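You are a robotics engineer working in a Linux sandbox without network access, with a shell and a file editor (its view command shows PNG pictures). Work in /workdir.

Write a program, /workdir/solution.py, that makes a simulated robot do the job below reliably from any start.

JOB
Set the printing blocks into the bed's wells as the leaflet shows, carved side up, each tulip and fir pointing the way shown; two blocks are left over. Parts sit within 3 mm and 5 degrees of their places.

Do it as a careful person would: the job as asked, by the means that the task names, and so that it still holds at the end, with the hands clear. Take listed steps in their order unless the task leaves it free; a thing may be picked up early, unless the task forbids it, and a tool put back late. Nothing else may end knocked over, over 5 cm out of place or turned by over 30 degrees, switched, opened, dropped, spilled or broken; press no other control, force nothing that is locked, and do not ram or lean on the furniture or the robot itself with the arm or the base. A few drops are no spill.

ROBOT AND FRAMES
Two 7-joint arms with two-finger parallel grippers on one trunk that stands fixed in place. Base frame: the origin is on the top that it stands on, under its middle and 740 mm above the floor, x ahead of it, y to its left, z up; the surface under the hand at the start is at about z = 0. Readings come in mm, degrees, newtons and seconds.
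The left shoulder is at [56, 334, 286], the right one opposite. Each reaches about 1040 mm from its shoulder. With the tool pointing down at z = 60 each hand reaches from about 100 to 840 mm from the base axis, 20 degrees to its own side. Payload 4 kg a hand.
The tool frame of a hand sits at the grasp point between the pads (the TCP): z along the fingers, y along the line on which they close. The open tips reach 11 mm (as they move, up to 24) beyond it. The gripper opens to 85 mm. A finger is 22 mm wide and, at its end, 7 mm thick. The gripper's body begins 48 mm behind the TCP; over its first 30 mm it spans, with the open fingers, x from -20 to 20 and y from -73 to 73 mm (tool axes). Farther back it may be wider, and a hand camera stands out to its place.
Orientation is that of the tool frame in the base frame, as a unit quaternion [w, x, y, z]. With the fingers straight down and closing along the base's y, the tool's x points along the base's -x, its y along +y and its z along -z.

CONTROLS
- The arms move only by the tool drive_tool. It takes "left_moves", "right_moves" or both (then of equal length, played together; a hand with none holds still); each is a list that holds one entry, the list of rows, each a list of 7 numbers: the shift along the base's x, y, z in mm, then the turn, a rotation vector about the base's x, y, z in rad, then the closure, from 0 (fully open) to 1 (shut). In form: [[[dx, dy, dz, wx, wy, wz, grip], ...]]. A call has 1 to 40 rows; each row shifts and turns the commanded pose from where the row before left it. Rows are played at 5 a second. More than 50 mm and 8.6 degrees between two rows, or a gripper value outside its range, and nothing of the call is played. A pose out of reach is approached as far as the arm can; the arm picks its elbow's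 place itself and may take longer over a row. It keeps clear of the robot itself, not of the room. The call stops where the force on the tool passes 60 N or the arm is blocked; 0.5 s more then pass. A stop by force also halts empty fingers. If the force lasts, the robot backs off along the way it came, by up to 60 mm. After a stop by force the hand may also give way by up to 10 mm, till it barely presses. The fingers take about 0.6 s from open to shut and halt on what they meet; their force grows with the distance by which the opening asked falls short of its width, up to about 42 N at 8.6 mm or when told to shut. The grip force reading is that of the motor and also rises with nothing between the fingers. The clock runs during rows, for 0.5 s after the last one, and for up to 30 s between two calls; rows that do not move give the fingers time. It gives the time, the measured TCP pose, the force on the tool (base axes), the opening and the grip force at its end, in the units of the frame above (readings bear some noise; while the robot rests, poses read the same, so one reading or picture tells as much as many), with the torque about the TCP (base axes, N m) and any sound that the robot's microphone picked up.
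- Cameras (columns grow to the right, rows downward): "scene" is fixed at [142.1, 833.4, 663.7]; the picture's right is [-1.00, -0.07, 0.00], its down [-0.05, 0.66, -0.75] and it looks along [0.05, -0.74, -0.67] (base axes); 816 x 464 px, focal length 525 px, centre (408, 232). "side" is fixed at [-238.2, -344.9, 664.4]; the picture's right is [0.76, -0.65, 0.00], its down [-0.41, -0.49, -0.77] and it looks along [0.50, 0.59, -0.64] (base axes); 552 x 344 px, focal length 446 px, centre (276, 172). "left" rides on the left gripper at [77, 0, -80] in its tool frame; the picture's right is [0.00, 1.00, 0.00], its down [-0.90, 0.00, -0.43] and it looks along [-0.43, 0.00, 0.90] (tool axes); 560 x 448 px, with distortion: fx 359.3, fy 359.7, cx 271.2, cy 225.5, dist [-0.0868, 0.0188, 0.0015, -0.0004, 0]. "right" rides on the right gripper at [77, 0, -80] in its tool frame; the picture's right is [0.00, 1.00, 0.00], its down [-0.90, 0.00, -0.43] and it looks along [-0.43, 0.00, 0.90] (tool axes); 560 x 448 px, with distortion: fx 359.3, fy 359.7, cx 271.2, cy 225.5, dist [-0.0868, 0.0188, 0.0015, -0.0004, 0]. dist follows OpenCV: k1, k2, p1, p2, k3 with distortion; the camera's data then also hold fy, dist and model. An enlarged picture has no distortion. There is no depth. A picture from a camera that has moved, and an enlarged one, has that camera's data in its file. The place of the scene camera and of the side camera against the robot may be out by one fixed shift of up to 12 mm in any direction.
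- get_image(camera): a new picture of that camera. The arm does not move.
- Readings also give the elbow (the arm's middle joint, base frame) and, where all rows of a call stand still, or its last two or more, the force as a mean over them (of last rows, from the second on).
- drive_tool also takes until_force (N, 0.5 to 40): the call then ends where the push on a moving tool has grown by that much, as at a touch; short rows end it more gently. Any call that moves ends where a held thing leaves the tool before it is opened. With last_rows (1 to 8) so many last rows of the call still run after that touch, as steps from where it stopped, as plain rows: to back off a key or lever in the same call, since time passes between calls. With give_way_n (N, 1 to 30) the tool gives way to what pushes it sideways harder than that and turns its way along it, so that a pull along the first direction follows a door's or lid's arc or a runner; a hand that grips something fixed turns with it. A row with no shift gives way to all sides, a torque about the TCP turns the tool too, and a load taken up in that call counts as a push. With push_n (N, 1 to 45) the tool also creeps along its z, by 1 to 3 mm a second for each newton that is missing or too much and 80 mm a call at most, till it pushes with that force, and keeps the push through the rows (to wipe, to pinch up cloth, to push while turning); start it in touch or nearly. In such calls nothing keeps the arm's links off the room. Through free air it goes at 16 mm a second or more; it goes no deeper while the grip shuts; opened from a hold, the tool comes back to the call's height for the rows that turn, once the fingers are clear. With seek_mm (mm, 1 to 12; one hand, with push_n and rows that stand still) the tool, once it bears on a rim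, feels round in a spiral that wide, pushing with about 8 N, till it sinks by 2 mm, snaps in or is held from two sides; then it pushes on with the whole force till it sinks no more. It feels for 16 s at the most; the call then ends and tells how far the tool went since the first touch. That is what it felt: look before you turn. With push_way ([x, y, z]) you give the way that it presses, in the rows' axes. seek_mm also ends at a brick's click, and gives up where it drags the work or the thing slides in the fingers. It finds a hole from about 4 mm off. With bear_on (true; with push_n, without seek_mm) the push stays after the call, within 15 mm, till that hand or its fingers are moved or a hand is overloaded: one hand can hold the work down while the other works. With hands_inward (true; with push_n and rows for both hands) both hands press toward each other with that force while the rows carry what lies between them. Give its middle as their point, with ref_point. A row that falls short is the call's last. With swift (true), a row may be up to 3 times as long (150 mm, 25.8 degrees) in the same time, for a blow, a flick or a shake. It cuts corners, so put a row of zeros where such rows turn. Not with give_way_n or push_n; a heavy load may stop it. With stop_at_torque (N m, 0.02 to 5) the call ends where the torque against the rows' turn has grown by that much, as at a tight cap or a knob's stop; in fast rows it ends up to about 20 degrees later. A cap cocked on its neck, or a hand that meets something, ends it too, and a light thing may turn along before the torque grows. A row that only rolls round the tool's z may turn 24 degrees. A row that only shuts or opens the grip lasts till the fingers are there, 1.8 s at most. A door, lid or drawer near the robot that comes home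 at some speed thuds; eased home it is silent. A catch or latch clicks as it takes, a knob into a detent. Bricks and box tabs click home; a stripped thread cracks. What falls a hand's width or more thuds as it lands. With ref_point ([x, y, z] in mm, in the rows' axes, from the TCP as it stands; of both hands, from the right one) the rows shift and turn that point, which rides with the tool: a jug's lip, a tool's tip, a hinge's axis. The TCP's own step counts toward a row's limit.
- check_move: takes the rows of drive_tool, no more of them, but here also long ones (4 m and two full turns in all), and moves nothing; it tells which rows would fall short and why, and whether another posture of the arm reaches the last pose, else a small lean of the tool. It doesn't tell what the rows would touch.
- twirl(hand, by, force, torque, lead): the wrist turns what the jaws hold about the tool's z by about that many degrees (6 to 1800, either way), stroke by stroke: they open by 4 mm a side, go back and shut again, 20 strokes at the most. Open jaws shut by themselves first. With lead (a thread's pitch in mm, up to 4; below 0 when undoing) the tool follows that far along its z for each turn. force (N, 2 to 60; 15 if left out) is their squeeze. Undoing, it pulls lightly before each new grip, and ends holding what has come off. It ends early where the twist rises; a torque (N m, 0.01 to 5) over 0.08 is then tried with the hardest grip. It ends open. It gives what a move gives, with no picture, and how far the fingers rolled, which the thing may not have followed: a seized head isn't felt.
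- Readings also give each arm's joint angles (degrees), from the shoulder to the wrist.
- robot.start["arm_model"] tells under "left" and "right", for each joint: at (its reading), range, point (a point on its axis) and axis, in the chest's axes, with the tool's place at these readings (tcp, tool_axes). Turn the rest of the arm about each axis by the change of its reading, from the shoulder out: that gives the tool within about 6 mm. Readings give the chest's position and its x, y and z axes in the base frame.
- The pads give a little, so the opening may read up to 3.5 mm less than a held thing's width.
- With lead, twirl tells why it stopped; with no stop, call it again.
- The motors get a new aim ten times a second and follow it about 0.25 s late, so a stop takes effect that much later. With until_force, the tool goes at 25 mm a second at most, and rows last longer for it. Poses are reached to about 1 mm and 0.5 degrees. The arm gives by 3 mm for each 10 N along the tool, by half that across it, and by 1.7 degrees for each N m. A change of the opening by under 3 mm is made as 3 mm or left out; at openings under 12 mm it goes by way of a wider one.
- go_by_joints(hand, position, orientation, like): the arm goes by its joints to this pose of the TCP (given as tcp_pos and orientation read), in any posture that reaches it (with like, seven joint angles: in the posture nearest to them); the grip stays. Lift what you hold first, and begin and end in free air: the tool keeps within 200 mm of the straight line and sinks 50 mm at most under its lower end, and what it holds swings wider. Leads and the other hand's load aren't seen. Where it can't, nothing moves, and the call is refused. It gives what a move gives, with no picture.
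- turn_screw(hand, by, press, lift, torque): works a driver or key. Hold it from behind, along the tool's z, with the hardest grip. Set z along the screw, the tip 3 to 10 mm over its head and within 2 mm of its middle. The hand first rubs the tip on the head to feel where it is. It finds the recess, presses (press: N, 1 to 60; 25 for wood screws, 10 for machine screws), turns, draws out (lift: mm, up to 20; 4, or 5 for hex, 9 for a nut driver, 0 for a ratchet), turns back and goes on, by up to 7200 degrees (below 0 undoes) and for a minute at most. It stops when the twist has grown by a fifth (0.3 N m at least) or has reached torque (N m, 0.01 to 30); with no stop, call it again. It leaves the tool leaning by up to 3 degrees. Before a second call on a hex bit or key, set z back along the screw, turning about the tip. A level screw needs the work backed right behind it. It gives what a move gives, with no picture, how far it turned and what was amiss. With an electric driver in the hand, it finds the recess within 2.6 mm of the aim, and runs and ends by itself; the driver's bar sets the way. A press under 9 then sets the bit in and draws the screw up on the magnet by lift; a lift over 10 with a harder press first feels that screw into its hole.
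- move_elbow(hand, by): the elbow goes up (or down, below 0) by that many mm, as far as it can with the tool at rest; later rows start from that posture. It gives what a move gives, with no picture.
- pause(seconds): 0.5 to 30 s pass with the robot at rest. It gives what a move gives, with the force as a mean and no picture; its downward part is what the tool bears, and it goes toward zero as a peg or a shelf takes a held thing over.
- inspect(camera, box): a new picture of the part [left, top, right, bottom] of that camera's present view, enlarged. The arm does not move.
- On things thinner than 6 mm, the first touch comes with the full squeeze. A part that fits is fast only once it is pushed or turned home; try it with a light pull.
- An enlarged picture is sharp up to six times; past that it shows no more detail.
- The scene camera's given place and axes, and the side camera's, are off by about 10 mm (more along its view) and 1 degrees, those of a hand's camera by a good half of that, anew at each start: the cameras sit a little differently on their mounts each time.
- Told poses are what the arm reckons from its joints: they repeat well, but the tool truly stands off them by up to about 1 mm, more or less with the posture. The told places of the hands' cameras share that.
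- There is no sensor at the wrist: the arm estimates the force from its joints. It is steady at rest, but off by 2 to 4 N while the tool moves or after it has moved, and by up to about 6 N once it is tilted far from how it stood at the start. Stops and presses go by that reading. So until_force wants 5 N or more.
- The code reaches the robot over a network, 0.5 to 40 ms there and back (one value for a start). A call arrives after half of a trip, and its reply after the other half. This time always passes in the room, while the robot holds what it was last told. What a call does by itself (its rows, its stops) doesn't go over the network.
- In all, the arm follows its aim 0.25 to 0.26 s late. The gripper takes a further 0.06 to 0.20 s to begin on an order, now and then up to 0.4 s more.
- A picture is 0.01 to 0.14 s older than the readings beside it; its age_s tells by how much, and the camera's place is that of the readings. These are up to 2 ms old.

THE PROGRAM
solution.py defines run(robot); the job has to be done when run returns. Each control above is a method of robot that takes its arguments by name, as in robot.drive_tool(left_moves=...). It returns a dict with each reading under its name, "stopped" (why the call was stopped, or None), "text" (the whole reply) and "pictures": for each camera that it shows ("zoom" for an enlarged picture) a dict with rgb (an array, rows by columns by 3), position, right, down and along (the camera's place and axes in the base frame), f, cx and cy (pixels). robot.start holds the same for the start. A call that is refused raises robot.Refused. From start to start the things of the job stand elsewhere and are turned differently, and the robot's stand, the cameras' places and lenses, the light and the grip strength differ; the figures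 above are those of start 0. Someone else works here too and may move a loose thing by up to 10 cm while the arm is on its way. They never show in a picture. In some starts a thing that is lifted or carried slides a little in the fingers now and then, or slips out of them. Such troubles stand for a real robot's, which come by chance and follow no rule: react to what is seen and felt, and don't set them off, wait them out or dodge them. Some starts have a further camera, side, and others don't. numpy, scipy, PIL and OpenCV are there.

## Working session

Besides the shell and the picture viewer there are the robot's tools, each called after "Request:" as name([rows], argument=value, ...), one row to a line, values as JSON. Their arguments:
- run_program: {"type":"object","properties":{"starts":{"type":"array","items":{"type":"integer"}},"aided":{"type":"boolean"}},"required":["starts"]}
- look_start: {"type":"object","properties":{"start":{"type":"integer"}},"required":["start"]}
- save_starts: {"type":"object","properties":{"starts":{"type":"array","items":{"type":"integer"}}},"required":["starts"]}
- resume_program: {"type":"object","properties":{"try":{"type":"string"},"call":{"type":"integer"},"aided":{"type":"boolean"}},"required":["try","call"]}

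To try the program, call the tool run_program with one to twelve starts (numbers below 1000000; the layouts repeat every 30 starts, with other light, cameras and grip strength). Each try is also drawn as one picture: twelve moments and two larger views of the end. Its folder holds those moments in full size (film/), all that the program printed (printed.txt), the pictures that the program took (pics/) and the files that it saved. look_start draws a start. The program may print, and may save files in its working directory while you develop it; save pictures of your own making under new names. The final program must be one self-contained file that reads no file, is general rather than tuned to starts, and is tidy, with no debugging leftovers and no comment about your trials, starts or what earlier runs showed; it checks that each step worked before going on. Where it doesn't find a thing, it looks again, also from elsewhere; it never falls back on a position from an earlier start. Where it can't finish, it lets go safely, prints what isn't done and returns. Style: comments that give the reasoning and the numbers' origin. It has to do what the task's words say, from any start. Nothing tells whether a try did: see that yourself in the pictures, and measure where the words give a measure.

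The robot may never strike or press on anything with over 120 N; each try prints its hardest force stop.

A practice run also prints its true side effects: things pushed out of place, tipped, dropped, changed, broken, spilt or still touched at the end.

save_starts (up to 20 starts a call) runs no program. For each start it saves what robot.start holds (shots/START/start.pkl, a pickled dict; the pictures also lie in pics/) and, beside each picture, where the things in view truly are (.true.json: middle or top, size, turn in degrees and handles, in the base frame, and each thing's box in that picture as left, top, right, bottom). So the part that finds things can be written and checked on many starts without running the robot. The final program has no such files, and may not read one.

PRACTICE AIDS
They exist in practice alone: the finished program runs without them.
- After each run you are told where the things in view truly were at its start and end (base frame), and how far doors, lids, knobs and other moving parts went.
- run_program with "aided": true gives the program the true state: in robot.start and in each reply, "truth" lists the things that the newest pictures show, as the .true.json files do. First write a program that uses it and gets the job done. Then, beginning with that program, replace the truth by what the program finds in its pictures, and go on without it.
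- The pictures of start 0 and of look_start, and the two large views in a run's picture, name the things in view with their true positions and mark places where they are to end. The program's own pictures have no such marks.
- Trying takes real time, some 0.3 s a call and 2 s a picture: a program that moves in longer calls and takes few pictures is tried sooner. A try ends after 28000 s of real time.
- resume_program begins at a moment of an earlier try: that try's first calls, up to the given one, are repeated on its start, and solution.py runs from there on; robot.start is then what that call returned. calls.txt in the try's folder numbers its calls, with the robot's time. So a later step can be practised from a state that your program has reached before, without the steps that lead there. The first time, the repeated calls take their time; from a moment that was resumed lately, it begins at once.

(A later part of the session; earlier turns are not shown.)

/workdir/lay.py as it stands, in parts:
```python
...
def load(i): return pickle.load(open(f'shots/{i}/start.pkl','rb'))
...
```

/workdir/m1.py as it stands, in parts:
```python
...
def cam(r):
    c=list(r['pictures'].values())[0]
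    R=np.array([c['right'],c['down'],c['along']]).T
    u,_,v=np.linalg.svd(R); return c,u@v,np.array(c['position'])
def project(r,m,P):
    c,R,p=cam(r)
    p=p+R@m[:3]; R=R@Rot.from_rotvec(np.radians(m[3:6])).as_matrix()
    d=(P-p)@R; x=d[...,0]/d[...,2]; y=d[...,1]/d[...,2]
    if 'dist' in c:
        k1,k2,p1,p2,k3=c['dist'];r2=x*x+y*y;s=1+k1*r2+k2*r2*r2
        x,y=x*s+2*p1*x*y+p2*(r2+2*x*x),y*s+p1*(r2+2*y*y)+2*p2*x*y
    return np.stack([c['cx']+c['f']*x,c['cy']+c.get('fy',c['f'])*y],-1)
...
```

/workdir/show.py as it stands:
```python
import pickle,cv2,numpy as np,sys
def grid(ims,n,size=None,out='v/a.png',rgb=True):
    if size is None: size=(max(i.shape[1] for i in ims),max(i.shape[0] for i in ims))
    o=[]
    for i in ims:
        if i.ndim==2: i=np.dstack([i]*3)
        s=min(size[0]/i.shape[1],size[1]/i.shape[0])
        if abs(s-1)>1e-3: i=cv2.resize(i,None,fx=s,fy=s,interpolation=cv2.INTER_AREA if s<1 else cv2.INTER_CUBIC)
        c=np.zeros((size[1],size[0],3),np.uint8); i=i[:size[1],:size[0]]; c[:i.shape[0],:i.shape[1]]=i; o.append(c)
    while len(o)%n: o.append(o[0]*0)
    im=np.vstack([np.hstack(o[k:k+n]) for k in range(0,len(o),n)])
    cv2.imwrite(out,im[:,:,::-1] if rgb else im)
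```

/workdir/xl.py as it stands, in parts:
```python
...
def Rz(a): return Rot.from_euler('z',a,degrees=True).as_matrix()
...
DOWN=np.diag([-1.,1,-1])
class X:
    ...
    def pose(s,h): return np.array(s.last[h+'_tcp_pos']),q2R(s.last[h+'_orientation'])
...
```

```bash
cd /workdir; cat runs/005_start0/printed.txt | grep -v '^left_\|^chest'; python3 -c "
from show import *
L=pickle.load(open('runs/005_start0/log.pkl','rb'))
P=lambda t:[list(r['pictures'].values())[0]['rgb'][::-1,::-1] for k,r in L if k in t]
grid(P(['hand','mast']),3)
"
```

```text
a 1.4 None [330.0, -60.7, 200.3] [0.001, 0.0, 1.0, 0.0] [-0.6, 0.3, 0.9] 85.2 0.0 [45.5, 16.9, 1.0, 107.7, -0.3, 55.4, 135.6]
[0, 0, 0] 2.1 None [330.1, -60.6, 200.6] [0.0, 0.0, 1.0, -0.001] [-0.2, 0.6, 0.9] 85.2 0.1 [45.6, 16.9, 1.0, 107.6, -0.3, 55.5, 135.5]
[0, 0, 0] 2.8 None [330.1, -60.6, 200.5] [0.0, 0.0, 1.0, -0.001] [-0.2, 0.4, 0.9] 85.2 0.2 [45.6, 17.0, 1.0, 107.6, -0.3, 55.5, 135.5]
[0.3, 0, 0] 3.5 None [330.1, -60.6, 200.6] [0.0, 0.0, 1.0, -0.001] [-0.2, 0.4, 0.6] 85.2 0.0 [45.6, 16.9, 1.0, 107.6, -0.3, 55.5, 135.5]
[0.3, 0, 0] 4.3 None [331.2, -60.6, 200.8] [0.0, 0.0, 1.0, -0.001] [0.0, -0.3, 0.9] 85.2 0.1 [45.5, 17.0, 1.0, 107.4, -0.3, 55.6, 135.7]
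[0.3, 0, 0] 5.0 None [331.1, -60.6, 200.7] [0.0, 0.0, 1.0, -0.001] [0.0, -0.2, 1.1] 85.2 0.0 [45.5, 17.0, 1.0, 107.5, -0.3, 55.6, 135.6]
[-0.3, 0, 0] 5.7 None [331.1, -60.6, 200.8] [0.0, 0.0, 1.0, -0.001] [0.0, -0.1, 1.1] 85.2 0.0 [45.5, 17.0, 1.0, 107.5, -0.3, 55.6, 135.6]
[-0.3, 0, 0] 6.5 None [331.1, -60.6, 200.8] [0.0, 0.0, 1.0, -0.001] [0.1, -0.1, 1.0] 85.2 0.1 [45.5, 17.0, 1.0, 107.4, -0.3, 55.6, 135.6]
[-0.3, 0, 0] 7.2 None [330.1, -60.4, 200.5] [0.0, 0.0, 1.0, -0.001] [0.5, -0.3, 1.2] 85.2 0.1 [45.6, 16.9, 1.0, 107.6, -0.2, 55.5, 135.5]
[0, 0.5, 0] 7.9 None [329.9, -59.6, 200.5] [0.0, 0.0, 1.0, -0.001] [0.7, -1.1, 0.8] 85.2 0.0 [45.7, 17.0, 0.9, 107.5, -0.2, 55.6, 135.4]
[0, -0.5, 0] 8.7 None [329.9, -59.6, 200.4] [0.0, 0.0, 1.0, -0.001] [0.6, -1.0, 1.0] 85.2 0.0 [45.6, 17.0, 0.9, 107.5, -0.2, 55.6, 135.4]
[0, 0, -30] 9.5 None [330.1, -60.2, 170.0] [0.0, 0.0, 1.0, -0.001] [-0.7, 0.2, 1.6] 85.2 0.1 [45.2, 19.7, 0.5, 110.4, -0.1, 50.0, 135.3]
[0, 0, 0] 10.3 None [330.0, -60.1, 170.3] [0.0, 0.0, 1.0, -0.001] [-0.5, 0.0, 1.2] 85.2 0.1 [45.2, 19.6, 0.5, 110.4, -0.1, 50.0, 135.3]
[0, 0, 30] 11.0 None [330.0, -60.0, 200.3] [0.001, 0.0, 1.0, 0.0] [0.4, 0.4, 0.6] 85.2 0.1 [46.7, 16.9, 2.4, 107.7, -0.7, 55.4, 136.0]
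[0, 0, 0] 11.7 None [330.1, -60.1, 200.5] [0.0, 0.0, 1.0, -0.001] [0.4, 0.0, 0.6] 85.2 0.0 [46.7, 17.0, 2.3, 107.6, -0.7, 55.5, 136.0]
0.2 12.6 None [330.1, -60.1, 200.4] [0.0, 0.0, 1.0, -0.001] [0.2, 0.0, 0.7] 68.4 0.1 [46.7, 17.0, 2.3, 107.6, -0.7, 55.5, 136.0]
0.4 13.6 None [330.1, -60.1, 200.4] [0.0, 0.0, 1.0, -0.001] [0.4, -0.3, 0.9] 51.2 0.0 [46.7, 17.0, 2.3, 107.6, -0.7, 55.5, 136.0]
0.45 14.5 None [330.1, -60.1, 200.4] [0.0, 0.0, 1.0, -0.001] [0.5, -0.2, 0.6] 47.2 0.0 [46.7, 17.0, 2.3, 107.6, -0.7, 55.5, 136.0]
0.5 15.4 None [330.1, -60.1, 200.4] [0.0, 0.0, 1.0, -0.001] [0.4, -0.1, 0.6] 42.0 0.0 [46.7, 17.0, 2.3, 107.6, -0.7, 55.5, 136.0]
0.55 16.6 None [330.1, -60.1, 200.4] [0.0, 0.0, 1.0, -0.001] [0.3, -0.1, 0.9] 38.0 0.0 [46.7, 17.0, 2.3, 107.6, -0.7, 55.5, 136.0]
0.47 17.6 None [330.1, -60.1, 200.4] [0.0, 0.0, 1.0, -0.001] [0.3, 0.0, 0.8] 45.2 0.1 [46.7, 17.0, 2.3, 107.6, -0.7, 55.5, 136.0]
0.8 18.7 None [330.1, -60.1, 200.4] [0.0, 0.0, 1.0, -0.001] [0.4, -0.1, 0.8] 17.2 0.1 [46.7, 17.0, 2.3, 107.6, -0.7, 55.5, 136.0]
1 19.6 None [330.1, -60.1, 200.4] [0.0, 0.0, 1.0, -0.001] [0.4, -0.2, 0.8] 0.0 31.5 [46.7, 17.0, 2.3, 107.6, -0.7, 55.5, 136.0]
0 21.0 None [330.1, -60.1, 200.3] [0.0, 0.0, 1.0, -0.001] [0.3, -0.3, 0.7] 84.8 0.0 [46.7, 17.0, 2.3, 107.6, -0.7, 55.5, 136.0]
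check 1.1419756412506104
j 32.6 None [299.8, -99.6, 249.5] [-0.003, 0.966, -0.257, 0.001] [0.2, 0.4, -0.1] 84.8 0.1 [28.4, 7.9, -17.2, 109.8, 2.6, 62.4, -76.3]
clock: 32.6
right_tcp_pos: [299.8, -99.6, 249.5]
right_orientation: [-0.003, 0.966, -0.257, 0.001]
right_ft_force: [0.2, 0.4, -0.1]
right_moment: [0.07, -0.04, -0.08]
right_gripper_width: 84.8
right_gripper_force: 0.1
right_joint angles: [28.4, 7.9, -17.2, 109.8, 2.6, 62.4, -76.3]
right_elbow: [111.9, -309.0, 703.1]
p 34.2 None [299.8, -99.6, 249.5] [-0.003, 0.966, -0.257, 0.001] [0.6, 0.5, -0.3] 84.8 0.1 [28.4, 7.9, -17.2, 109.8, 2.6, 62.4, -76.3]
j 45.5 None [350.3, -100.3, 200.0] [-0.001, 0.002, 1.0, 0.0] [-1.2, 0.0, -0.6] 84.8 0.0 [25.0, 16.7, -16.6, 109.0, 5.6, 55.1, 135.7]
p 46.3 None [350.2, -100.3, 200.1] [-0.001, 0.002, 1.0, 0.0] [-1.0, 0.0, -0.5] 84.8 0.0 [25.0, 16.7, -16.6, 109.0, 5.6, 55.1, 135.7]
a 47.2 None [329.9, -100.1, 149.8] [-0.001, -0.003, 1.0, 0.0] [0.2, 0.2, 0.9] 44.8 0.0 [27.1, 19.9, -16.7, 116.4, 7.9, 44.8, 131.8]
l 57.0 None [329.9, 225.0, 325.2] [0.376, 0.599, 0.598, -0.377] [0.1, 0.5, -2.0] 85.2 0.0 [-34.3, 15.2, -1.7, 122.6, -48.9, 90.2, -34.7]
a 60.0 None [329.9, -99.6, 149.8] [0.0, 0.709, 0.705, -0.001] [0.9, -0.2, 0.6] 84.8 0.0 [43.8, 18.7, 4.5, 116.9, -2.1, 44.5, 51.7]
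a 63.0 None [399.3, -300.0, 300.5] [0.003, -0.002, 1.0, 0.003] [0.1, 0.4, 0.0] 84.8 0.1 [7.4, 5.2, 3.2, 102.4, -0.7, 72.0, 176.3]
l 65.3 None [198.2, 85.5, 205.5] [0.086, 0.89, 0.184, -0.407] [-1.0, 0.3, -2.0] 85.2 0.0 [2.4, 31.0, -28.4, 114.8, -25.7, 70.9, -38.7]
l 69.7 None [14.5, 82.4, 263.1] [0.053, 0.765, 0.639, -0.059] [-0.2, 1.8, 0.0] 85.2 0.0 [-5.7, -44.4, -49.9, 124.6, -40.6, 84.3, -112.5]
l 75.1 None [268.9, 77.2, 472.4] [0.096, 0.718, 0.1, -0.682] [-2.1, -0.9, -2.7] 85.2 0.2 [-14.8, 59.6, -78.0, 77.7, -28.1, 105.2, -85.1]
```

View /workdir/v/a.png

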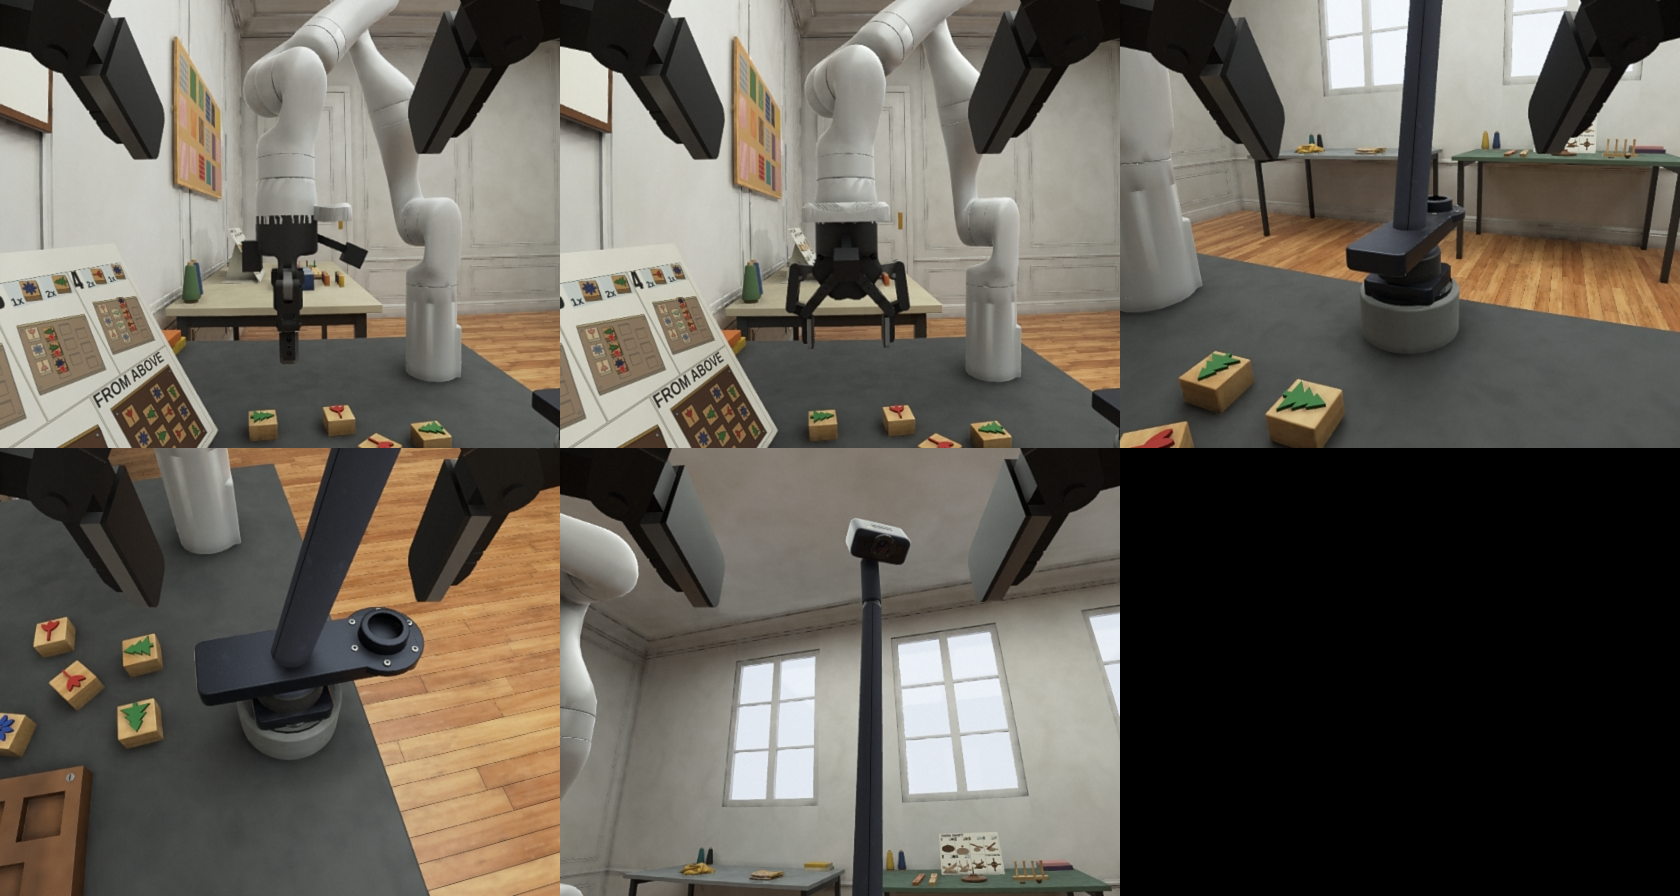

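```bash
cd /workdir; cat > m4.py <<'E'
from m1 import *
L=pickle.load(open('runs/005_start0/log.pkl','rb'))
H=[r for k,r in L if k=='hand'];M=[r for k,r in L if k=='mast']
def pl(r,o,a,b,ur,vr,res,gridmm=20):
    u,v=np.meshgrid(np.arange(*ur,res),np.arange(vr[1],vr[0],-res))
    P=np.array(o)+u[...,None]*np.array(a)+v[...,None]*np.array(b)
    q=project(r,np.zeros(6),P).astype('f4')
    im=cv2.remap(cam(r)[0]['rgb'],q[...,0],q[...,1],cv2.INTER_CUBIC)
    im=(255*(im/255.)**.6).astype('u1')
    im[(abs((u+res/2)%gridmm)<res)|(abs((v+res/2)%gridmm)<res),1]=220
    im[(abs(u)<res/2+1e-6)|(abs(v)<res/2+1e-6)]=(255,0,0)
    return im
grid([pl(H[0],[329.9,-100.1,149.8],[-1,0,0],[0,0,1],(-100,120),(-40,380),.5),pl(H[1],[329.9,-99.6,149.8],[-1,0,0],[0,0,1],(-110,110),(-40,380),.5),
 pl(M[0],[0,0,0],[-.4,.917,0],[0,0,1],(-110,110),(-40,380),.5),pl(M[1],[0,0,104],[0,-1,0],[1,0,0],(-110,110),(-200,220),.5)],4)
# head
c=cam(M[2]);print(c[2])
for u,v in ((560-(878-560),448-(541-448)),(560-(871-560),448-(604-448))):
    d=c[1]@[(u-271.2)/359.3,(v-225.5)/359.7,1]; t=-(c[2][:2]@d[:2])/(d[:2]@d[:2]); print(c[2]+t*d,t)
E
python3 m4.py
```

```text
[350.7 101.  399.4]
[ -6.68749188  37.84203604 727.82109882] 459.18696680328236
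[ -5.56572853  26.68043513 634.84483409] 425.4471828465383
```

View /workdir/v/a.png

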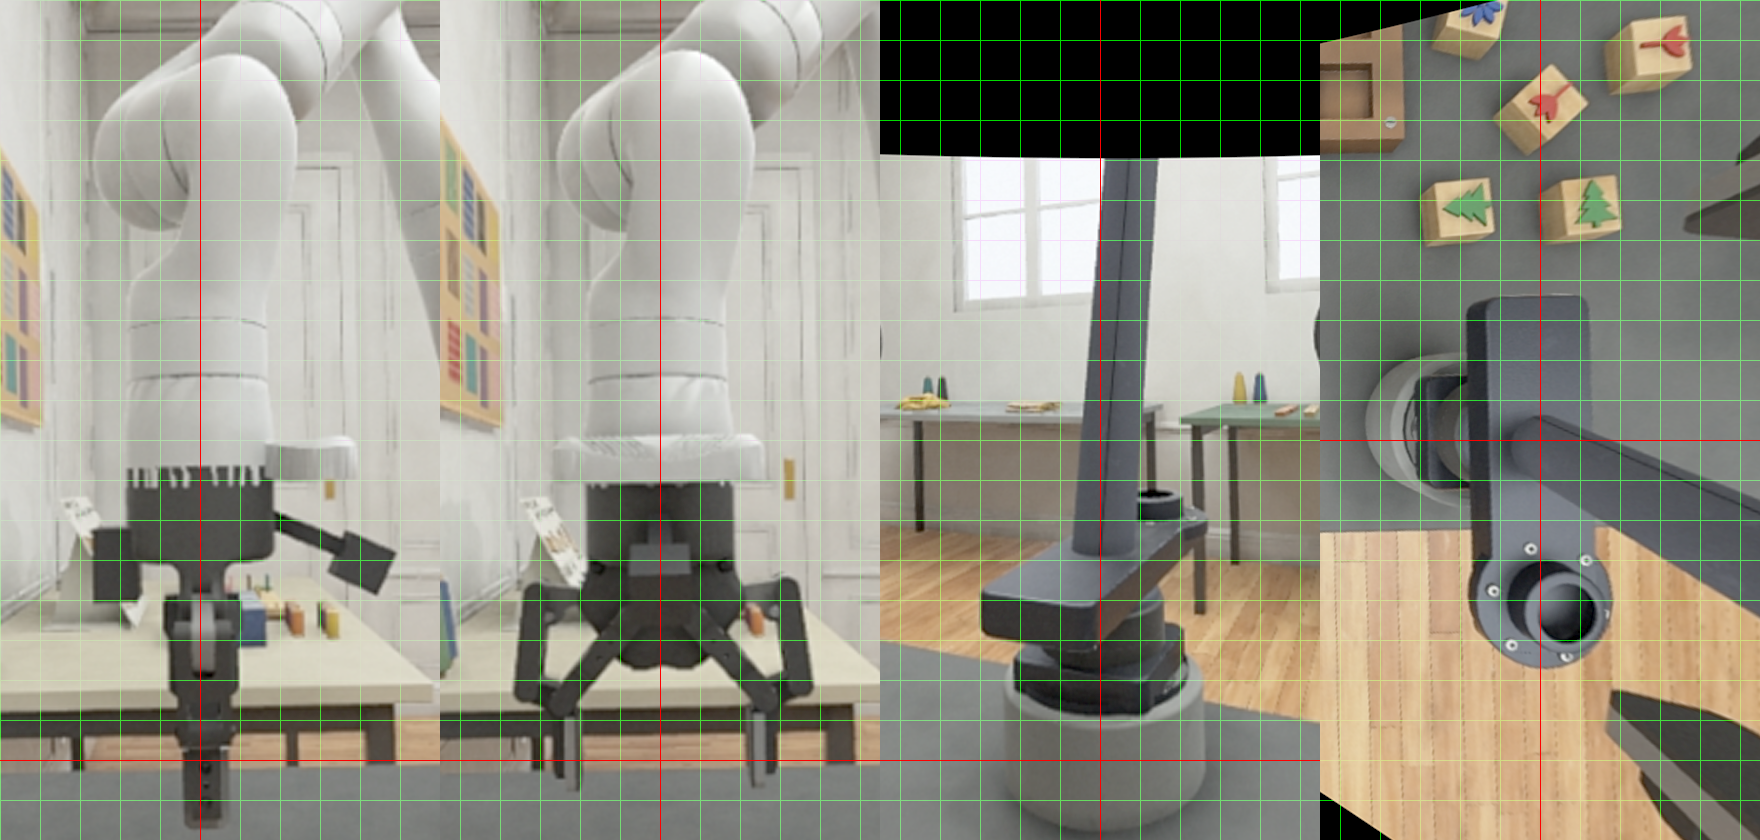

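```bash
cd /workdir; cat >> xl.py <<'E'
class Y(X):
    def __init__(s,robot):
        X.__init__(s,robot); s.cmd={h:X.pose(s,h) for h in ('left','right')}
    def to(s,h,p,R,g=None,step=40,ang=8,pad=0,**k):
        if g is not None: s.g[h]=g
        p0,R0=s.cmd[h]; d=np.array(p)-p0; w=Rot.from_matrix(R@R0.T).as_rotvec()
        n=int(max(1,np.ceil(np.linalg.norm(d)/step),np.ceil(np.degrees(np.linalg.norm(w))/ang)))
        s.last=s.r.drive_tool(**{h+'_moves':[[[*map(float,d/n),*map(float,w/n),s.g[h]]]*n+[[0]*6+[s.g[h]]]*pad]},**k)
        s.cmd[h]=(np.array(p,float),R) if not s.last['stopped'] else s.pose(h)
        return s.last
    def st(s,t,h='right'):
        r=s.last; p,R=s.pose(h)
        print(t,r['clock'],r['stopped'],r[h+'_tcp_pos'],np.degrees(Rot.from_matrix(R@s.cmd[h][1].T).as_rotvec()).round(1),r[h+'_ft_force'],r[h+'_moment'],r[h+'_gripper_width'],r[h+'_gripper_force'])
E
cat xl.py > solution.py; cat >> solution.py <<'E'
def run(robot):
    x=Y(robot); log=[]
    def keep(tag,r): log.append((tag,r,x.last)); return r
    h='right'
    x.to('left',[380,560,300],DOWN)
    x.to(h,[220,10,60],DOWN,g=.553); x.st('a')
    x.to(h,[220,10,30],DOWN); x.st('a')
    x.to(h,[220,10,15],DOWN,step=1,until_force=5); x.st('touch38'); 
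    x.to(h,x.pose(h)[0],DOWN); x.st('rest')
    x.to(h,[220,10,40],DOWN,g=.35); x.st('a')
    x.to(h,[220,10,10],DOWN,step=1,until_force=5); x.st('touch55')
    x.to(h,[220,10,90],DOWN); x.st('a')
    B=np.array([291.65,-27.27,0]); R=Rz(74.69-90)@DOWN
    x.to(h,B+[0,0,80],R); x.st('hover'); keep('hover',robot.get_image(camera=h))
    x.to(h,B+[0,0,35],R,step=15); x.st('down')
    x.to(h,B+[0,0,35],R,g=1); x.st('grip'); keep('grip',robot.get_image(camera=h))
    x.to(h,B+[0,0,100],R); x.st('up'); keep('up',robot.get_image(camera=h))
    W=np.array([305.16,150.15,0])+Rz(-.55)@[-14,-28,0]; R=Rz(-.55)@DOWN; print(W)
    x.to(h,W+[0,0,100],R); keep('over',robot.get_image(camera=h))
    for off in ((0,0,0),(.7,0,0),(1.4,0,0),(2.2,0,0),(-.7,0,0),(-1.4,0,0),(-2.2,0,0),(0,.7,0),(0,1.4,0),(0,2.2,0),(0,-.7,0),(0,-1.4,0),(0,-2.2,0),(0,0,2),(0,0,4)):
        o=np.array([off[0],off[1],0]); Q=Rz(off[2])@R
        x.to(h,W+o+[0,0,80],Q)
        x.to(h,W+o+[0,0,58],Q,step=12); x.st(('over',off))
        if off==(0,0,0): keep('low',robot.get_image(camera=h))
        x.to(h,W+o+[0,0,38],Q,step=1.5,until_force=12); x.st('   in')
        if off==(0,0,0): keep('in',robot.get_image(camera=h))
        x.to(h,x.cmd[h][0]+[0,0,20],Q,step=10)
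    keep('end',robot.get_image(camera=h))
    x.to(h,W+[3,2,80],R);x.to(h,W+[3,2,55],R,step=12)
    r=robot.drive_tool(right_moves=[[[0,0,0,0,0,0,1]]*3],push_n=10,seek_mm=5); x.last=r; x.st('seek'); print(r['text'][:400]); print([k for k in r])
    keep('seek',robot.get_image(camera=h))
    pickle.dump(log,open('log.pkl','wb'))
E
```

```text
(no output)
```

Request:
run_program(starts=[0])

```text
start 0: the program ran to its end; ended at 110 s after 84 calls; force stops 0; side effects: repeat block5 is still touched; picture: runs/006_start0/film.png
truly, at the start (base frame, mm): tulip block middle [224.0, -76.0, 13.0], turned 42.0 degrees; rosette block middle [360.0, -36.0, 13.0], turned 12.0 degrees; tulip block middle [394.0, 324.0, 13.0], turned 80.0 degrees; fir block middle [151.0, -103.0, 13.0], turned -85.0 degrees; fir block middle [368.0, -147.0, 13.0], turned 96.0 degrees; rosette block middle [292.0, -28.0, 13.0], turned -15.0 degrees; rosette block middle [183.0, 353.0, 13.0], turned 53.0 degrees; tulip block middle [262.0, -154.0, 13.0], turned -175.0 degrees; tulip block middle [73.0, 422.0, 13.0], turned 4.0 degrees; fir block middle [151.0, -14.0, 13.0], turned 5.0 degrees; rosette block middle [413.0, 396.0, 13.0], turned 124.0 degrees; fir block middle [282.0, 479.0, 13.0], turned -31.0 degrees; leaflet middle [561.0, 45.0, 133.0], turned -100.0 degrees; lozenge block middle [297.0, 330.0, 13.0], turned 95.0 degrees; lozenge block middle [297.0, 402.0, 13.0], turned 91.0 degrees
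truly, at the end (base frame, mm): tulip block middle [224.0, -76.0, 13.0], turned 42.0 degrees; rosette block middle [360.0, -36.0, 13.0], turned 12.0 degrees; tulip block middle [394.0, 324.0, 13.0], turned 80.0 degrees; fir block middle [151.0, -103.0, 13.0], turned -85.0 degrees; fir block middle [368.0, -147.0, 13.0], turned 96.0 degrees; rosette block middle [292.0, 133.0, 33.0], turned 2.0 degrees; rosette block middle [183.0, 353.0, 13.0], turned 53.0 degrees; tulip block middle [262.0, -154.0, 13.0], turned -175.0 degrees; tulip block middle [73.0, 422.0, 13.0], turned 4.0 degrees; fir block middle [151.0, -14.0, 13.0], turned 5.0 degrees; rosette block middle [413.0, 396.0, 13.0], turned 124.0 degrees; fir block middle [282.0, 479.0, 13.0], turned -31.0 degrees; lozenge block middle [297.0, 330.0, 13.0], turned 95.0 degrees; lozenge block middle [297.0, 402.0, 13.0], turned 91.0 degrees; leaflet middle [561.0, 45.0, 133.0], turned -100.0 degrees; linen cop middle [700.0, 670.0, 75.0], turned 40.0 degrees
, -0.12, 0.28] 38.0 42.1
('over', (0, -1.4, 0)) 72.8 None [290.7, 120.7, 57.6] [ 0.1  0.3 -0.5] [-0.1, 0.0, 0.2] [0.04, 0.02, 0.25] 38.0 41.9
   in 75.1 stopped in row 9 (right hand): the force on the tool changed by as much as was asked; the commanded pose now lies on the row's line, as far along as the tool got [291.0, 120.8, 53.9] [0. 0. 0.] [-0.4, 0.0, 0.9] [0.1, -0.04, 0.23] 38.0 41.7
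('over', (0, -2.2, 0)) 77.9 None [290.7, 120.6, 57.7] [-0.3 -0.2  0.1] [0.7, 0.2, 0.9] [0.02, 0.3, 0.07] 38.0 42.2
   in 80.1 stopped in row 9 (right hand): the force on the tool changed by as much as was asked; the commanded pose now lies on the row's line, as far along as the tool got [290.9, 120.5, 54.2] [0. 0. 0.] [0.5, -0.4, 0.8] [0.05, 0.32, 0.05] 38.0 42.0
('over', (0, 0, 2)) 82.7 None [290.3, 121.8, 57.3] [-0.1 -0.   0. ] [0.9, 0.5, 0.9] [0.11, 0.06, 0.19] 38.0 41.4
   in 84.9 stopped in row 8 (right hand): the force on the tool changed by as much as was asked; the commanded pose now lies on the row's line, as far along as the tool got [290.5, 122.2, 54.0] [0. 0. 0.] [0.0, -0.2, 2.1] [0.09, 0.05, 0.19] 38.0 41.6
('over', (0, 0, 4)) 87.5 None [291.5, 122.1, 57.7] [-0.1 -0.1  0.1] [1.1, 0.1, 2.6] [-0.12, 0.15, 0.2] 38.0 41.6
   in 89.8 stopped in row 9 (right hand): the force on the tool changed by as much as was asked; the commanded pose now lies on the row's line, as far along as the tool got [291.4, 122.6, 53.9] [0. 0. 0.] [-0.6, 0.0, 1.6] [-0.13, -0.01, 0.21] 38.0 41.6
seek 109.9 None [292.6, 132.5, 54.1] [0.3 0.3 2.7] [-4.5, 1.5, 7.1] [-0.07, -0.27, -0.02] 38.0 42.0
clock: 109.9
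left_tcp_pos: [380.6, 559.5, 299.3]
left_orientation: [0.001, -0.002, 1.0, -0.001]
left_ft_force: [0.4, 0.2, 0.0]
left_mean force: [0.43, 0.26, 0.11]
left_moment: [-0.02, 0.22, -0.11]
left_gripper_width: 85.2
left_gripper_force: 0.0
left_joint angles: [-85.0, 45.3, -96.6, 92.0, 45.0, 93.2, 168.8]
left_elbow: [72.9, 624.9, 586.1]
right_tcp_pos: [292.6, 132.5, 54.1]
right_orientation: [
['stopped', 'text', 'clock', 'left_tcp_pos', 'left_orientation', 'left_ft_force', 'left_mean force', 'left_moment', 'left_gripper_width', 'left_gripper_force', 'left_joint angles', 'left_elbow', 'right_tcp_pos', 'right_orientation', 'right_ft_force', 'right_mean force', 'right_moment', 'right_gripper_width', 'right_gripper_force', 'right_joint angles', 'right_elbow', "right joints allow a turn about the tool's z of", 'the right tool went since the first touch', 'chest position', 'chest axes', 'pictures']
```

```bash
cd /workdir; cat runs/006_start0/printed.txt | grep -v '^left_\|^chest'; python3 -c "
from show import *
L=pickle.load(open('runs/006_start0/log.pkl','rb'))
grid([list(r['pictures'].values())[0]['rgb'] for k,r,_ in L],4,(420,336))
"
```

```text
a 4.8 None [219.9, 9.8, 60.0] [-0.2  0.   0. ] [1.0, -0.9, 1.6] [0.2, 0.06, 0.04] 37.6 0.1
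a 5.6 None [219.3, 17.4, 38.8] [ 1.3 -0.1  0.2] [-4.7, 6.3, 18.4] [0.39, -0.13, 0.08] 40.0 6.4
touch38 7.5 stopped in row 7 (right hand): the force on the tool changed by as much as was asked; the commanded pose now lies on the row's line, as far along as the tool got [219.5, 20.4, 35.9] [0. 0. 0.] [-0.8, -1.6, 3.4] [0.15, -0.27, 0.1] 39.2 0.1
rest 8.2 None [219.4, 20.9, 36.5] [ 0.  -0.1 -0.2] [-1.4, -0.4, 3.6] [0.08, -0.38, 0.07] 39.2 0.4
a 9.4 None [219.6, 10.8, 39.3] [ 0.  -0.1 -0.2] [-1.1, 0.1, 1.1] [0.14, -0.13, 0.04] 55.2 0.1
touch55 11.0 stopped in row 5 (right hand): the force on the tool changed by as much as was asked; the commanded pose now lies on the row's line, as far along as the tool got [219.9, 11.5, 39.3] [0. 0. 0.] [0.4, -0.2, 0.8] [0.13, -0.01, 0.17] 55.2 0.0
a 11.9 None [220.0, 8.6, 90.0] [ 0.1 -0.2 -0.1] [1.2, 0.2, -0.6] [-0.01, 0.29, -0.03] 55.2 0.1
hover 13.0 None [292.4, -28.3, 79.9] [0.  0.3 0.2] [-0.5, 0.2, 1.1] [-0.12, -0.03, -0.06] 55.2 0.1
down 14.2 None [291.7, -28.4, 34.4] [-0.1  0.4  0.4] [-0.5, -0.6, 0.8] [0.05, -0.2, 0.21] 55.2 0.0
grip 15.3 None [291.8, -28.8, 35.4] [0.  0.3 0.2] [-0.1, 0.1, 0.6] [-0.02, -0.12, 0.07] 38.0 42.1
up 16.3 None [292.0, -28.5, 100.3] [0.  0.3 0.2] [-0.8, 1.1, -0.3] [0.02, -0.16, 0.04] 38.0 42.1
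[290.89186845 122.28567833   0.        ]
('over', (0, 0, 0)) 19.5 None [291.5, 121.5, 57.5] [-0.2  0.3 -0. ] [-1.9, 0.0, 0.4] [-0.07, -0.4, 0.17] 38.0 41.3
   in 21.7 stopped in row 8 (right hand): the force on the tool changed by as much as was asked; the commanded pose now lies on the row's line, as far along as the tool got [291.5, 121.6, 54.1] [0. 0. 0.] [-1.3, -0.1, 1.5] [-0.1, -0.31, 0.09] 38.0 42.0
('over', (0.7, 0, 0)) 24.4 None [291.0, 121.9, 57.9] [-0.2 -0.2 -0. ] [1.3, -1.0, 0.8] [0.11, 0.26, 0.1] 38.0 41.4
   in 26.5 stopped in row 8 (right hand): the force on the tool changed by as much as was asked; the commanded pose now lies on the row's line, as far along as the tool got [291.3, 122.6, 54.2] [0. 0. 0.] [-0.1, -0.5, 0.7] [0.0, 0.08, 0.13] 38.0 40.7
('over', (1.4, 0, 0)) 29.1 None [291.8, 121.0, 57.9] [ 0.3 -0.1 -0. ] [0.1, 0.1, 0.4] [0.1, -0.04, 0.07] 38.0 41.7
   in 31.3 stopped in row 8 (right hand): the force on the tool changed by as much as was asked; the commanded pose now lies on the row's line, as far along as the tool got [292.0, 121.7, 54.4] [0. 0. 0.] [-0.5, 0.2, 1.4] [0.07, -0.06, 0.06] 38.0 41.5
('over', (2.2, 0, 0)) 34.1 None [293.5, 122.7, 57.5] [-0.1  0.2 -0. ] [-0.1, 0.3, 1.8] [-0.02, -0.13, 0.1] 38.0 41.6
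   in 36.4 stopped in row 9 (right hand): the force on the tool changed by as much as was asked; the commanded pose now lies on the row's line, as far along as the tool got [293.6, 122.8, 54.0] [0. 0. 0.] [0.0, 0.4, 1.7] [-0.03, 0.01, 0.06] 38.0 41.1
('over', (-0.7, 0, 0)) 39.0 None [289.1, 121.7, 57.9] [-0.  -0.2 -0. ] [-0.3, 0.7, 1.3] [0.04, -0.1, 0.05] 38.0 42.3
   in 41.2 stopped in row 9 (right hand): the force on the tool changed by as much as was asked; the commanded pose now lies on the row's line, as far along as the tool got [290.3, 121.8, 54.2] [0. 0. 0.] [0.9, 1.1, 1.6] [-0.17, -0.02, 0.04] 38.0 42.1
('over', (-1.4, 0, 0)) 43.8 None [289.0, 122.7, 58.0] [-0.1  0.3  0.1] [-0.1, 0.2, 2.3] [0.04, -0.08, 0.27] 38.0 42.1
   in 46.1 stopped in row 9 (right hand): the force on the tool changed by as much as was asked; the commanded pose now lies on the row's line, as far along as the tool got [289.1, 122.5, 54.1] [0. 0. 0.] [-1.1, 0.6, 0.7] [-0.05, -0.08, 0.21] 38.0 41.2
('over', (-2.2, 0, 0)) 49.0 None [288.6, 121.9, 57.6] [ 0.1 -0.1 -0. ] [-0.5, -0.6, -0.5] [0.16, -0.02, -0.08] 38.0 41.5
   in 51.0 stopped in row 8 (right hand): the force on the tool changed by as much as was asked; the commanded pose now lies on the row's line, as far along as the tool got [288.7, 122.3, 54.1] [0. 0. 0.] [0.4, -0.8, 1.8] [0.2, 0.21, -0.01] 38.0 41.6
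('over', (0, 0.7, 0)) 53.6 None [291.0, 122.6, 58.2] [ 0.1 -0.1 -0. ] [0.6, 0.5, 0.9] [0.06, 0.0, 0.05] 38.0 41.7
   in 55.8 stopped in row 8 (right hand): the force on the tool changed by as much as was asked; the commanded pose now lies on the row's line, as far along as the tool got [290.9, 122.5, 54.2] [0. 0. 0.] [0.2, -0.4, 1.7] [0.13, -0.15, 0.01] 38.0 41.7
('over', (0, 1.4, 0)) 58.4 None [291.0, 124.4, 57.9] [0.2 0.3 0.1] [-0.6, 0.1, 1.2] [-0.03, -0.15, 0.17] 38.0 41.8
   in 60.6 stopped in row 8 (right hand): the force on the tool changed by as much as was asked; the commanded pose now lies on the row's line, as far along as the tool got [291.2, 124.5, 54.2] [0. 0. 0.] [-0.6, 0.5, 1.0] [-0.09, -0.15, 0.18] 38.0 41.8
('over', (0, 2.2, 0)) 63.2 None [290.6, 124.5, 57.8] [ 0.1 -0.2  0.1] [-0.1, 0.0, 0.5] [0.01, -0.05, 0.19] 38.0 41.9
   in 65.2 stopped in row 8 (right hand): the force on the tool changed by as much as was asked; the commanded pose now lies on the row's line, as far along as the tool got [290.8, 124.4, 54.0] [0. 0. 0.] [-1.8, 0.3, 1.9] [-0.03, -0.33, 0.2] 38.0 41.6
('over', (0, -0.7, 0)) 67.8 None [290.9, 121.3, 58.2] [ 0.1 -0.2  0.1] [0.1, 0.4, 1.3] [-0.14, -0.03, 0.2] 38.0 42.8
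   in 70.1 stopped in row 9 (right hand): the force on the tool changed by as much as was asked; the commanded pose now lies on the row's line, as far along as the tool got [291.0, 121.1, 53.9] [0. 0. 0.] [-0.9, -0.9, 0.9] [0.06, -0.12, 0.28] 38.0 42.1
('over', (0, -1.4, 0)) 72.8 None [290.7, 120.7, 57.6] [ 0.1  0.3 -0.5] [-0.1, 0.0, 0.2] [0.04, 0.02, 0.25] 38.0 41.9
   in 75.1 stopped in row 9 (right hand): the force on the tool changed by as much as was asked; the commanded pose now lies on the row's line, as far along as the tool got [291.0, 120.8, 53.9] [0. 0. 0.] [-0.4, 0.0, 0.9] [0.1, -0.04, 0.23] 38.0 41.7
('over', (0, -2.2, 0)) 77.9 None [290.7, 120.6, 57.7] [-0.3 -0.2  0.1] [0.7, 0.2, 0.9] [0.02, 0.3, 0.07] 38.0 42.2
   in 80.1 stopped in row 9 (right hand): the force on the tool changed by as much as was asked; the commanded pose now lies on the row's line, as far along as the tool got [290.9, 120.5, 54.2] [0. 0. 0.] [0.5, -0.4, 0.8] [0.05, 0.32, 0.05] 38.0 42.0
('over', (0, 0, 2)) 82.7 None [290.3, 121.8, 57.3] [-0.1 -0.   0. ] [0.9, 0.5, 0.9] [0.11, 0.06, 0.19] 38.0 41.4
   in 84.9 stopped in row 8 (right hand): the force on the tool changed by as much as was asked; the commanded pose now lies on the row's line, as far along as the tool got [290.5, 122.2, 54.0] [0. 0. 0.] [0.0, -0.2, 2.1] [0.09, 0.05, 0.19] 38.0 41.6
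('over', (0, 0, 4)) 87.5 None [291.5, 122.1, 57.7] [-0.1 -0.1  0.1] [1.1, 0.1, 2.6] [-0.12, 0.15, 0.2] 38.0 41.6
   in 89.8 stopped in row 9 (right hand): the force on the tool changed by as much as was asked; the commanded pose now lies on the row's line, as far along as the tool got [291.4, 122.6, 53.9] [0. 0. 0.] [-0.6, 0.0, 1.6] [-0.13, -0.01, 0.21] 38.0 41.6
seek 109.9 None [292.6, 132.5, 54.1] [0.3 0.3 2.7] [-4.5, 1.5, 7.1] [-0.07, -0.27, -0.02] 38.0 42.0
clock: 109.9
right_tcp_pos: [292.6, 132.5, 54.1]
right_orientation: [
['stopped', 'text', 'clock', 'left_tcp_pos', 'left_orientation', 'left_ft_force', 'left_mean force', 'left_moment', 'left_gripper_width', 'left_gripper_force', 'left_joint angles', 'left_elbow', 'right_tcp_pos', 'right_orientation', 'right_ft_force', 'right_mean force', 'right_moment', 'right_gripper_width', 'right_gripper_force', 'right_joint angles', 'right_elbow', "right joints allow a turn about the tool's z of", 'the right tool went since the first touch', 'chest position', 'chest axes', 'pictures']
```

View /workdir/v/a.png

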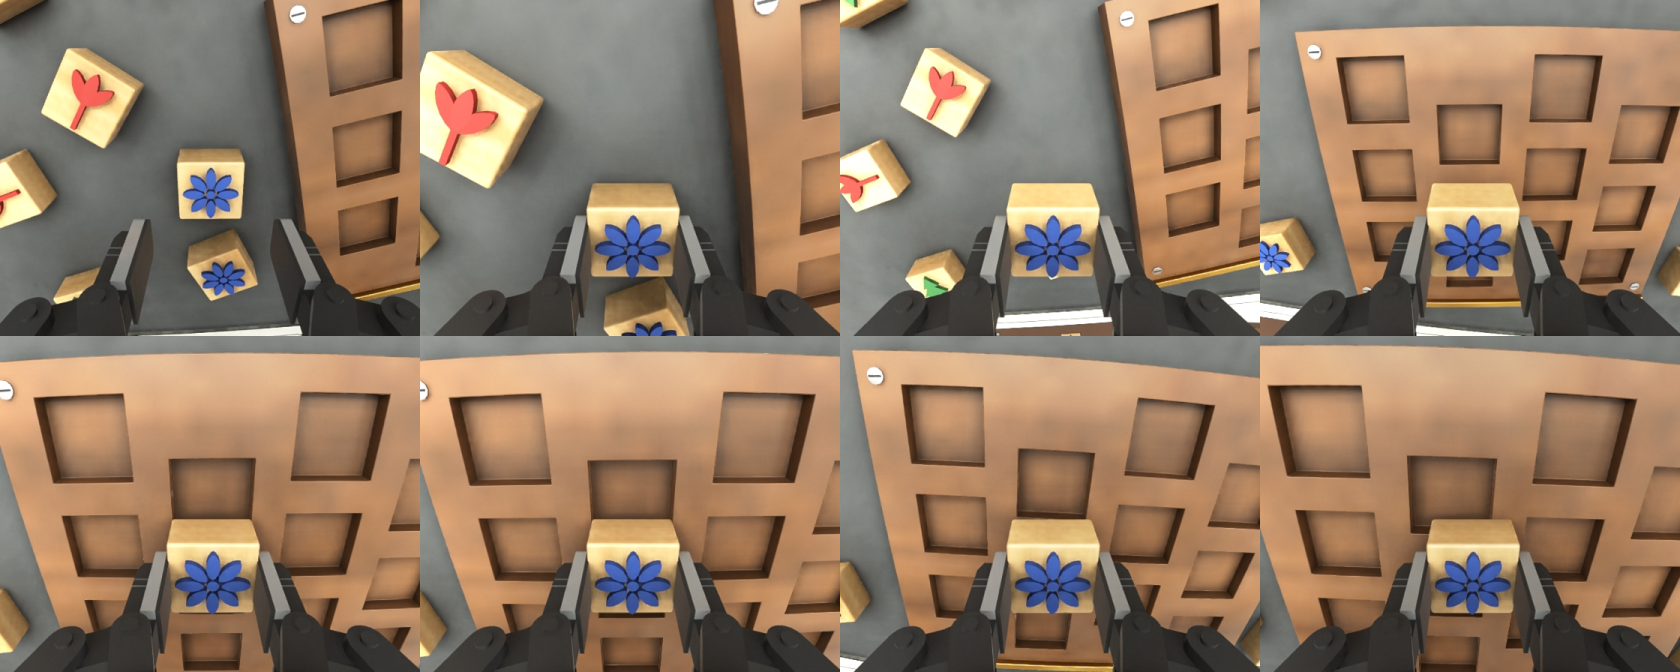

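```bash
cd /workdir; sed -i "s/print(t,r\['clock'\],r\['stopped'\],r\[h+'_tcp_pos'\],np.degrees/print(t,r['clock'],'S' if r['stopped'] else '-',r[h+'_tcp_pos'],np.degrees/" xl.py; cat xl.py > solution.py; cat >> solution.py <<'E'
import time
def run(robot):
    x=Y(robot); log=[]; t0=time.time()
    def keep(tag,r): log.append((tag,r,x.last)); return r
    h='right'
    x.to('left',[380,560,300],DOWN)
    x.to(h,[330,-260,60],DOWN,g=.553)
    x.to(h,[330,-260,30],DOWN)
    x.to(h,[330,-260,15],DOWN,step=1,until_force=5); x.st('touch38'); 
    x.to(h,[330,-260,30],DOWN,g=.35)
    x.to(h,[330,-260,10],DOWN,step=1,until_force=5); x.st('touch55')
    x.to(h,[330,-260,90],DOWN)
    B=np.array([291.65,-27.27,0]); R=Rz(74.69-90)@DOWN
    x.to(h,B+[0,0,80],R); x.st('hover'); keep('hover',robot.get_image(camera=h))
    x.to(h,B+[0,0,35],R,step=5); x.st('down')
    x.to(h,B+[0,0,35],R,g=1); x.st('grip')
    x.to(h,B+[0,0,100],R); x.st('up')
    W=np.array([305.16,150.15,0])+Rz(-.55)@[14,-28,0]; R=Rz(-.55)@DOWN; print(W,time.time()-t0)
    x.to(h,W+[0,0,100],R); keep('over',robot.get_image(camera=h))
    for off in ((0,0,0),(1,0,0),(2,0,0),(3,0,0),(-1,0,0),(-2,0,0),(-3,0,0),(0,1,0),(0,2,0),(0,-1,0),(0,-2,0),(0,0,3)):
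        o=np.array([off[0],off[1],0]); Q=Rz(off[2])@R
        x.to(h,W+o+[0,0,70],Q)
        x.to(h,W+o+[0,0,58],Q,step=4); x.st(('over',off))
        keep('low',robot.get_image(camera=h))
        x.to(h,W+o+[0,0,38],Q,step=1.5,until_force=12); x.st('   in')
        if off==(0,0,0): keep('in',robot.get_image(camera=h))
        x.to(h,x.cmd[h][0]+[0,0,15],Q,step=5)
    print(time.time()-t0)
    x.to(h,W+[3,2,80],R);x.to(h,W+[3,2,55],R,step=12)
    r=robot.drive_tool(right_moves=[[[0,0,0,0,0,0,1]]*3],push_n=10,seek_mm=5); x.last=r; x.st('seek'); print(r['the right tool went since the first touch'])
    print(time.time()-t0)
    keep('seek',robot.get_image(camera=h))
    print(time.time()-t0)
    pickle.dump(log,open('log.pkl','wb'))
E
```

```text
(no output)
```

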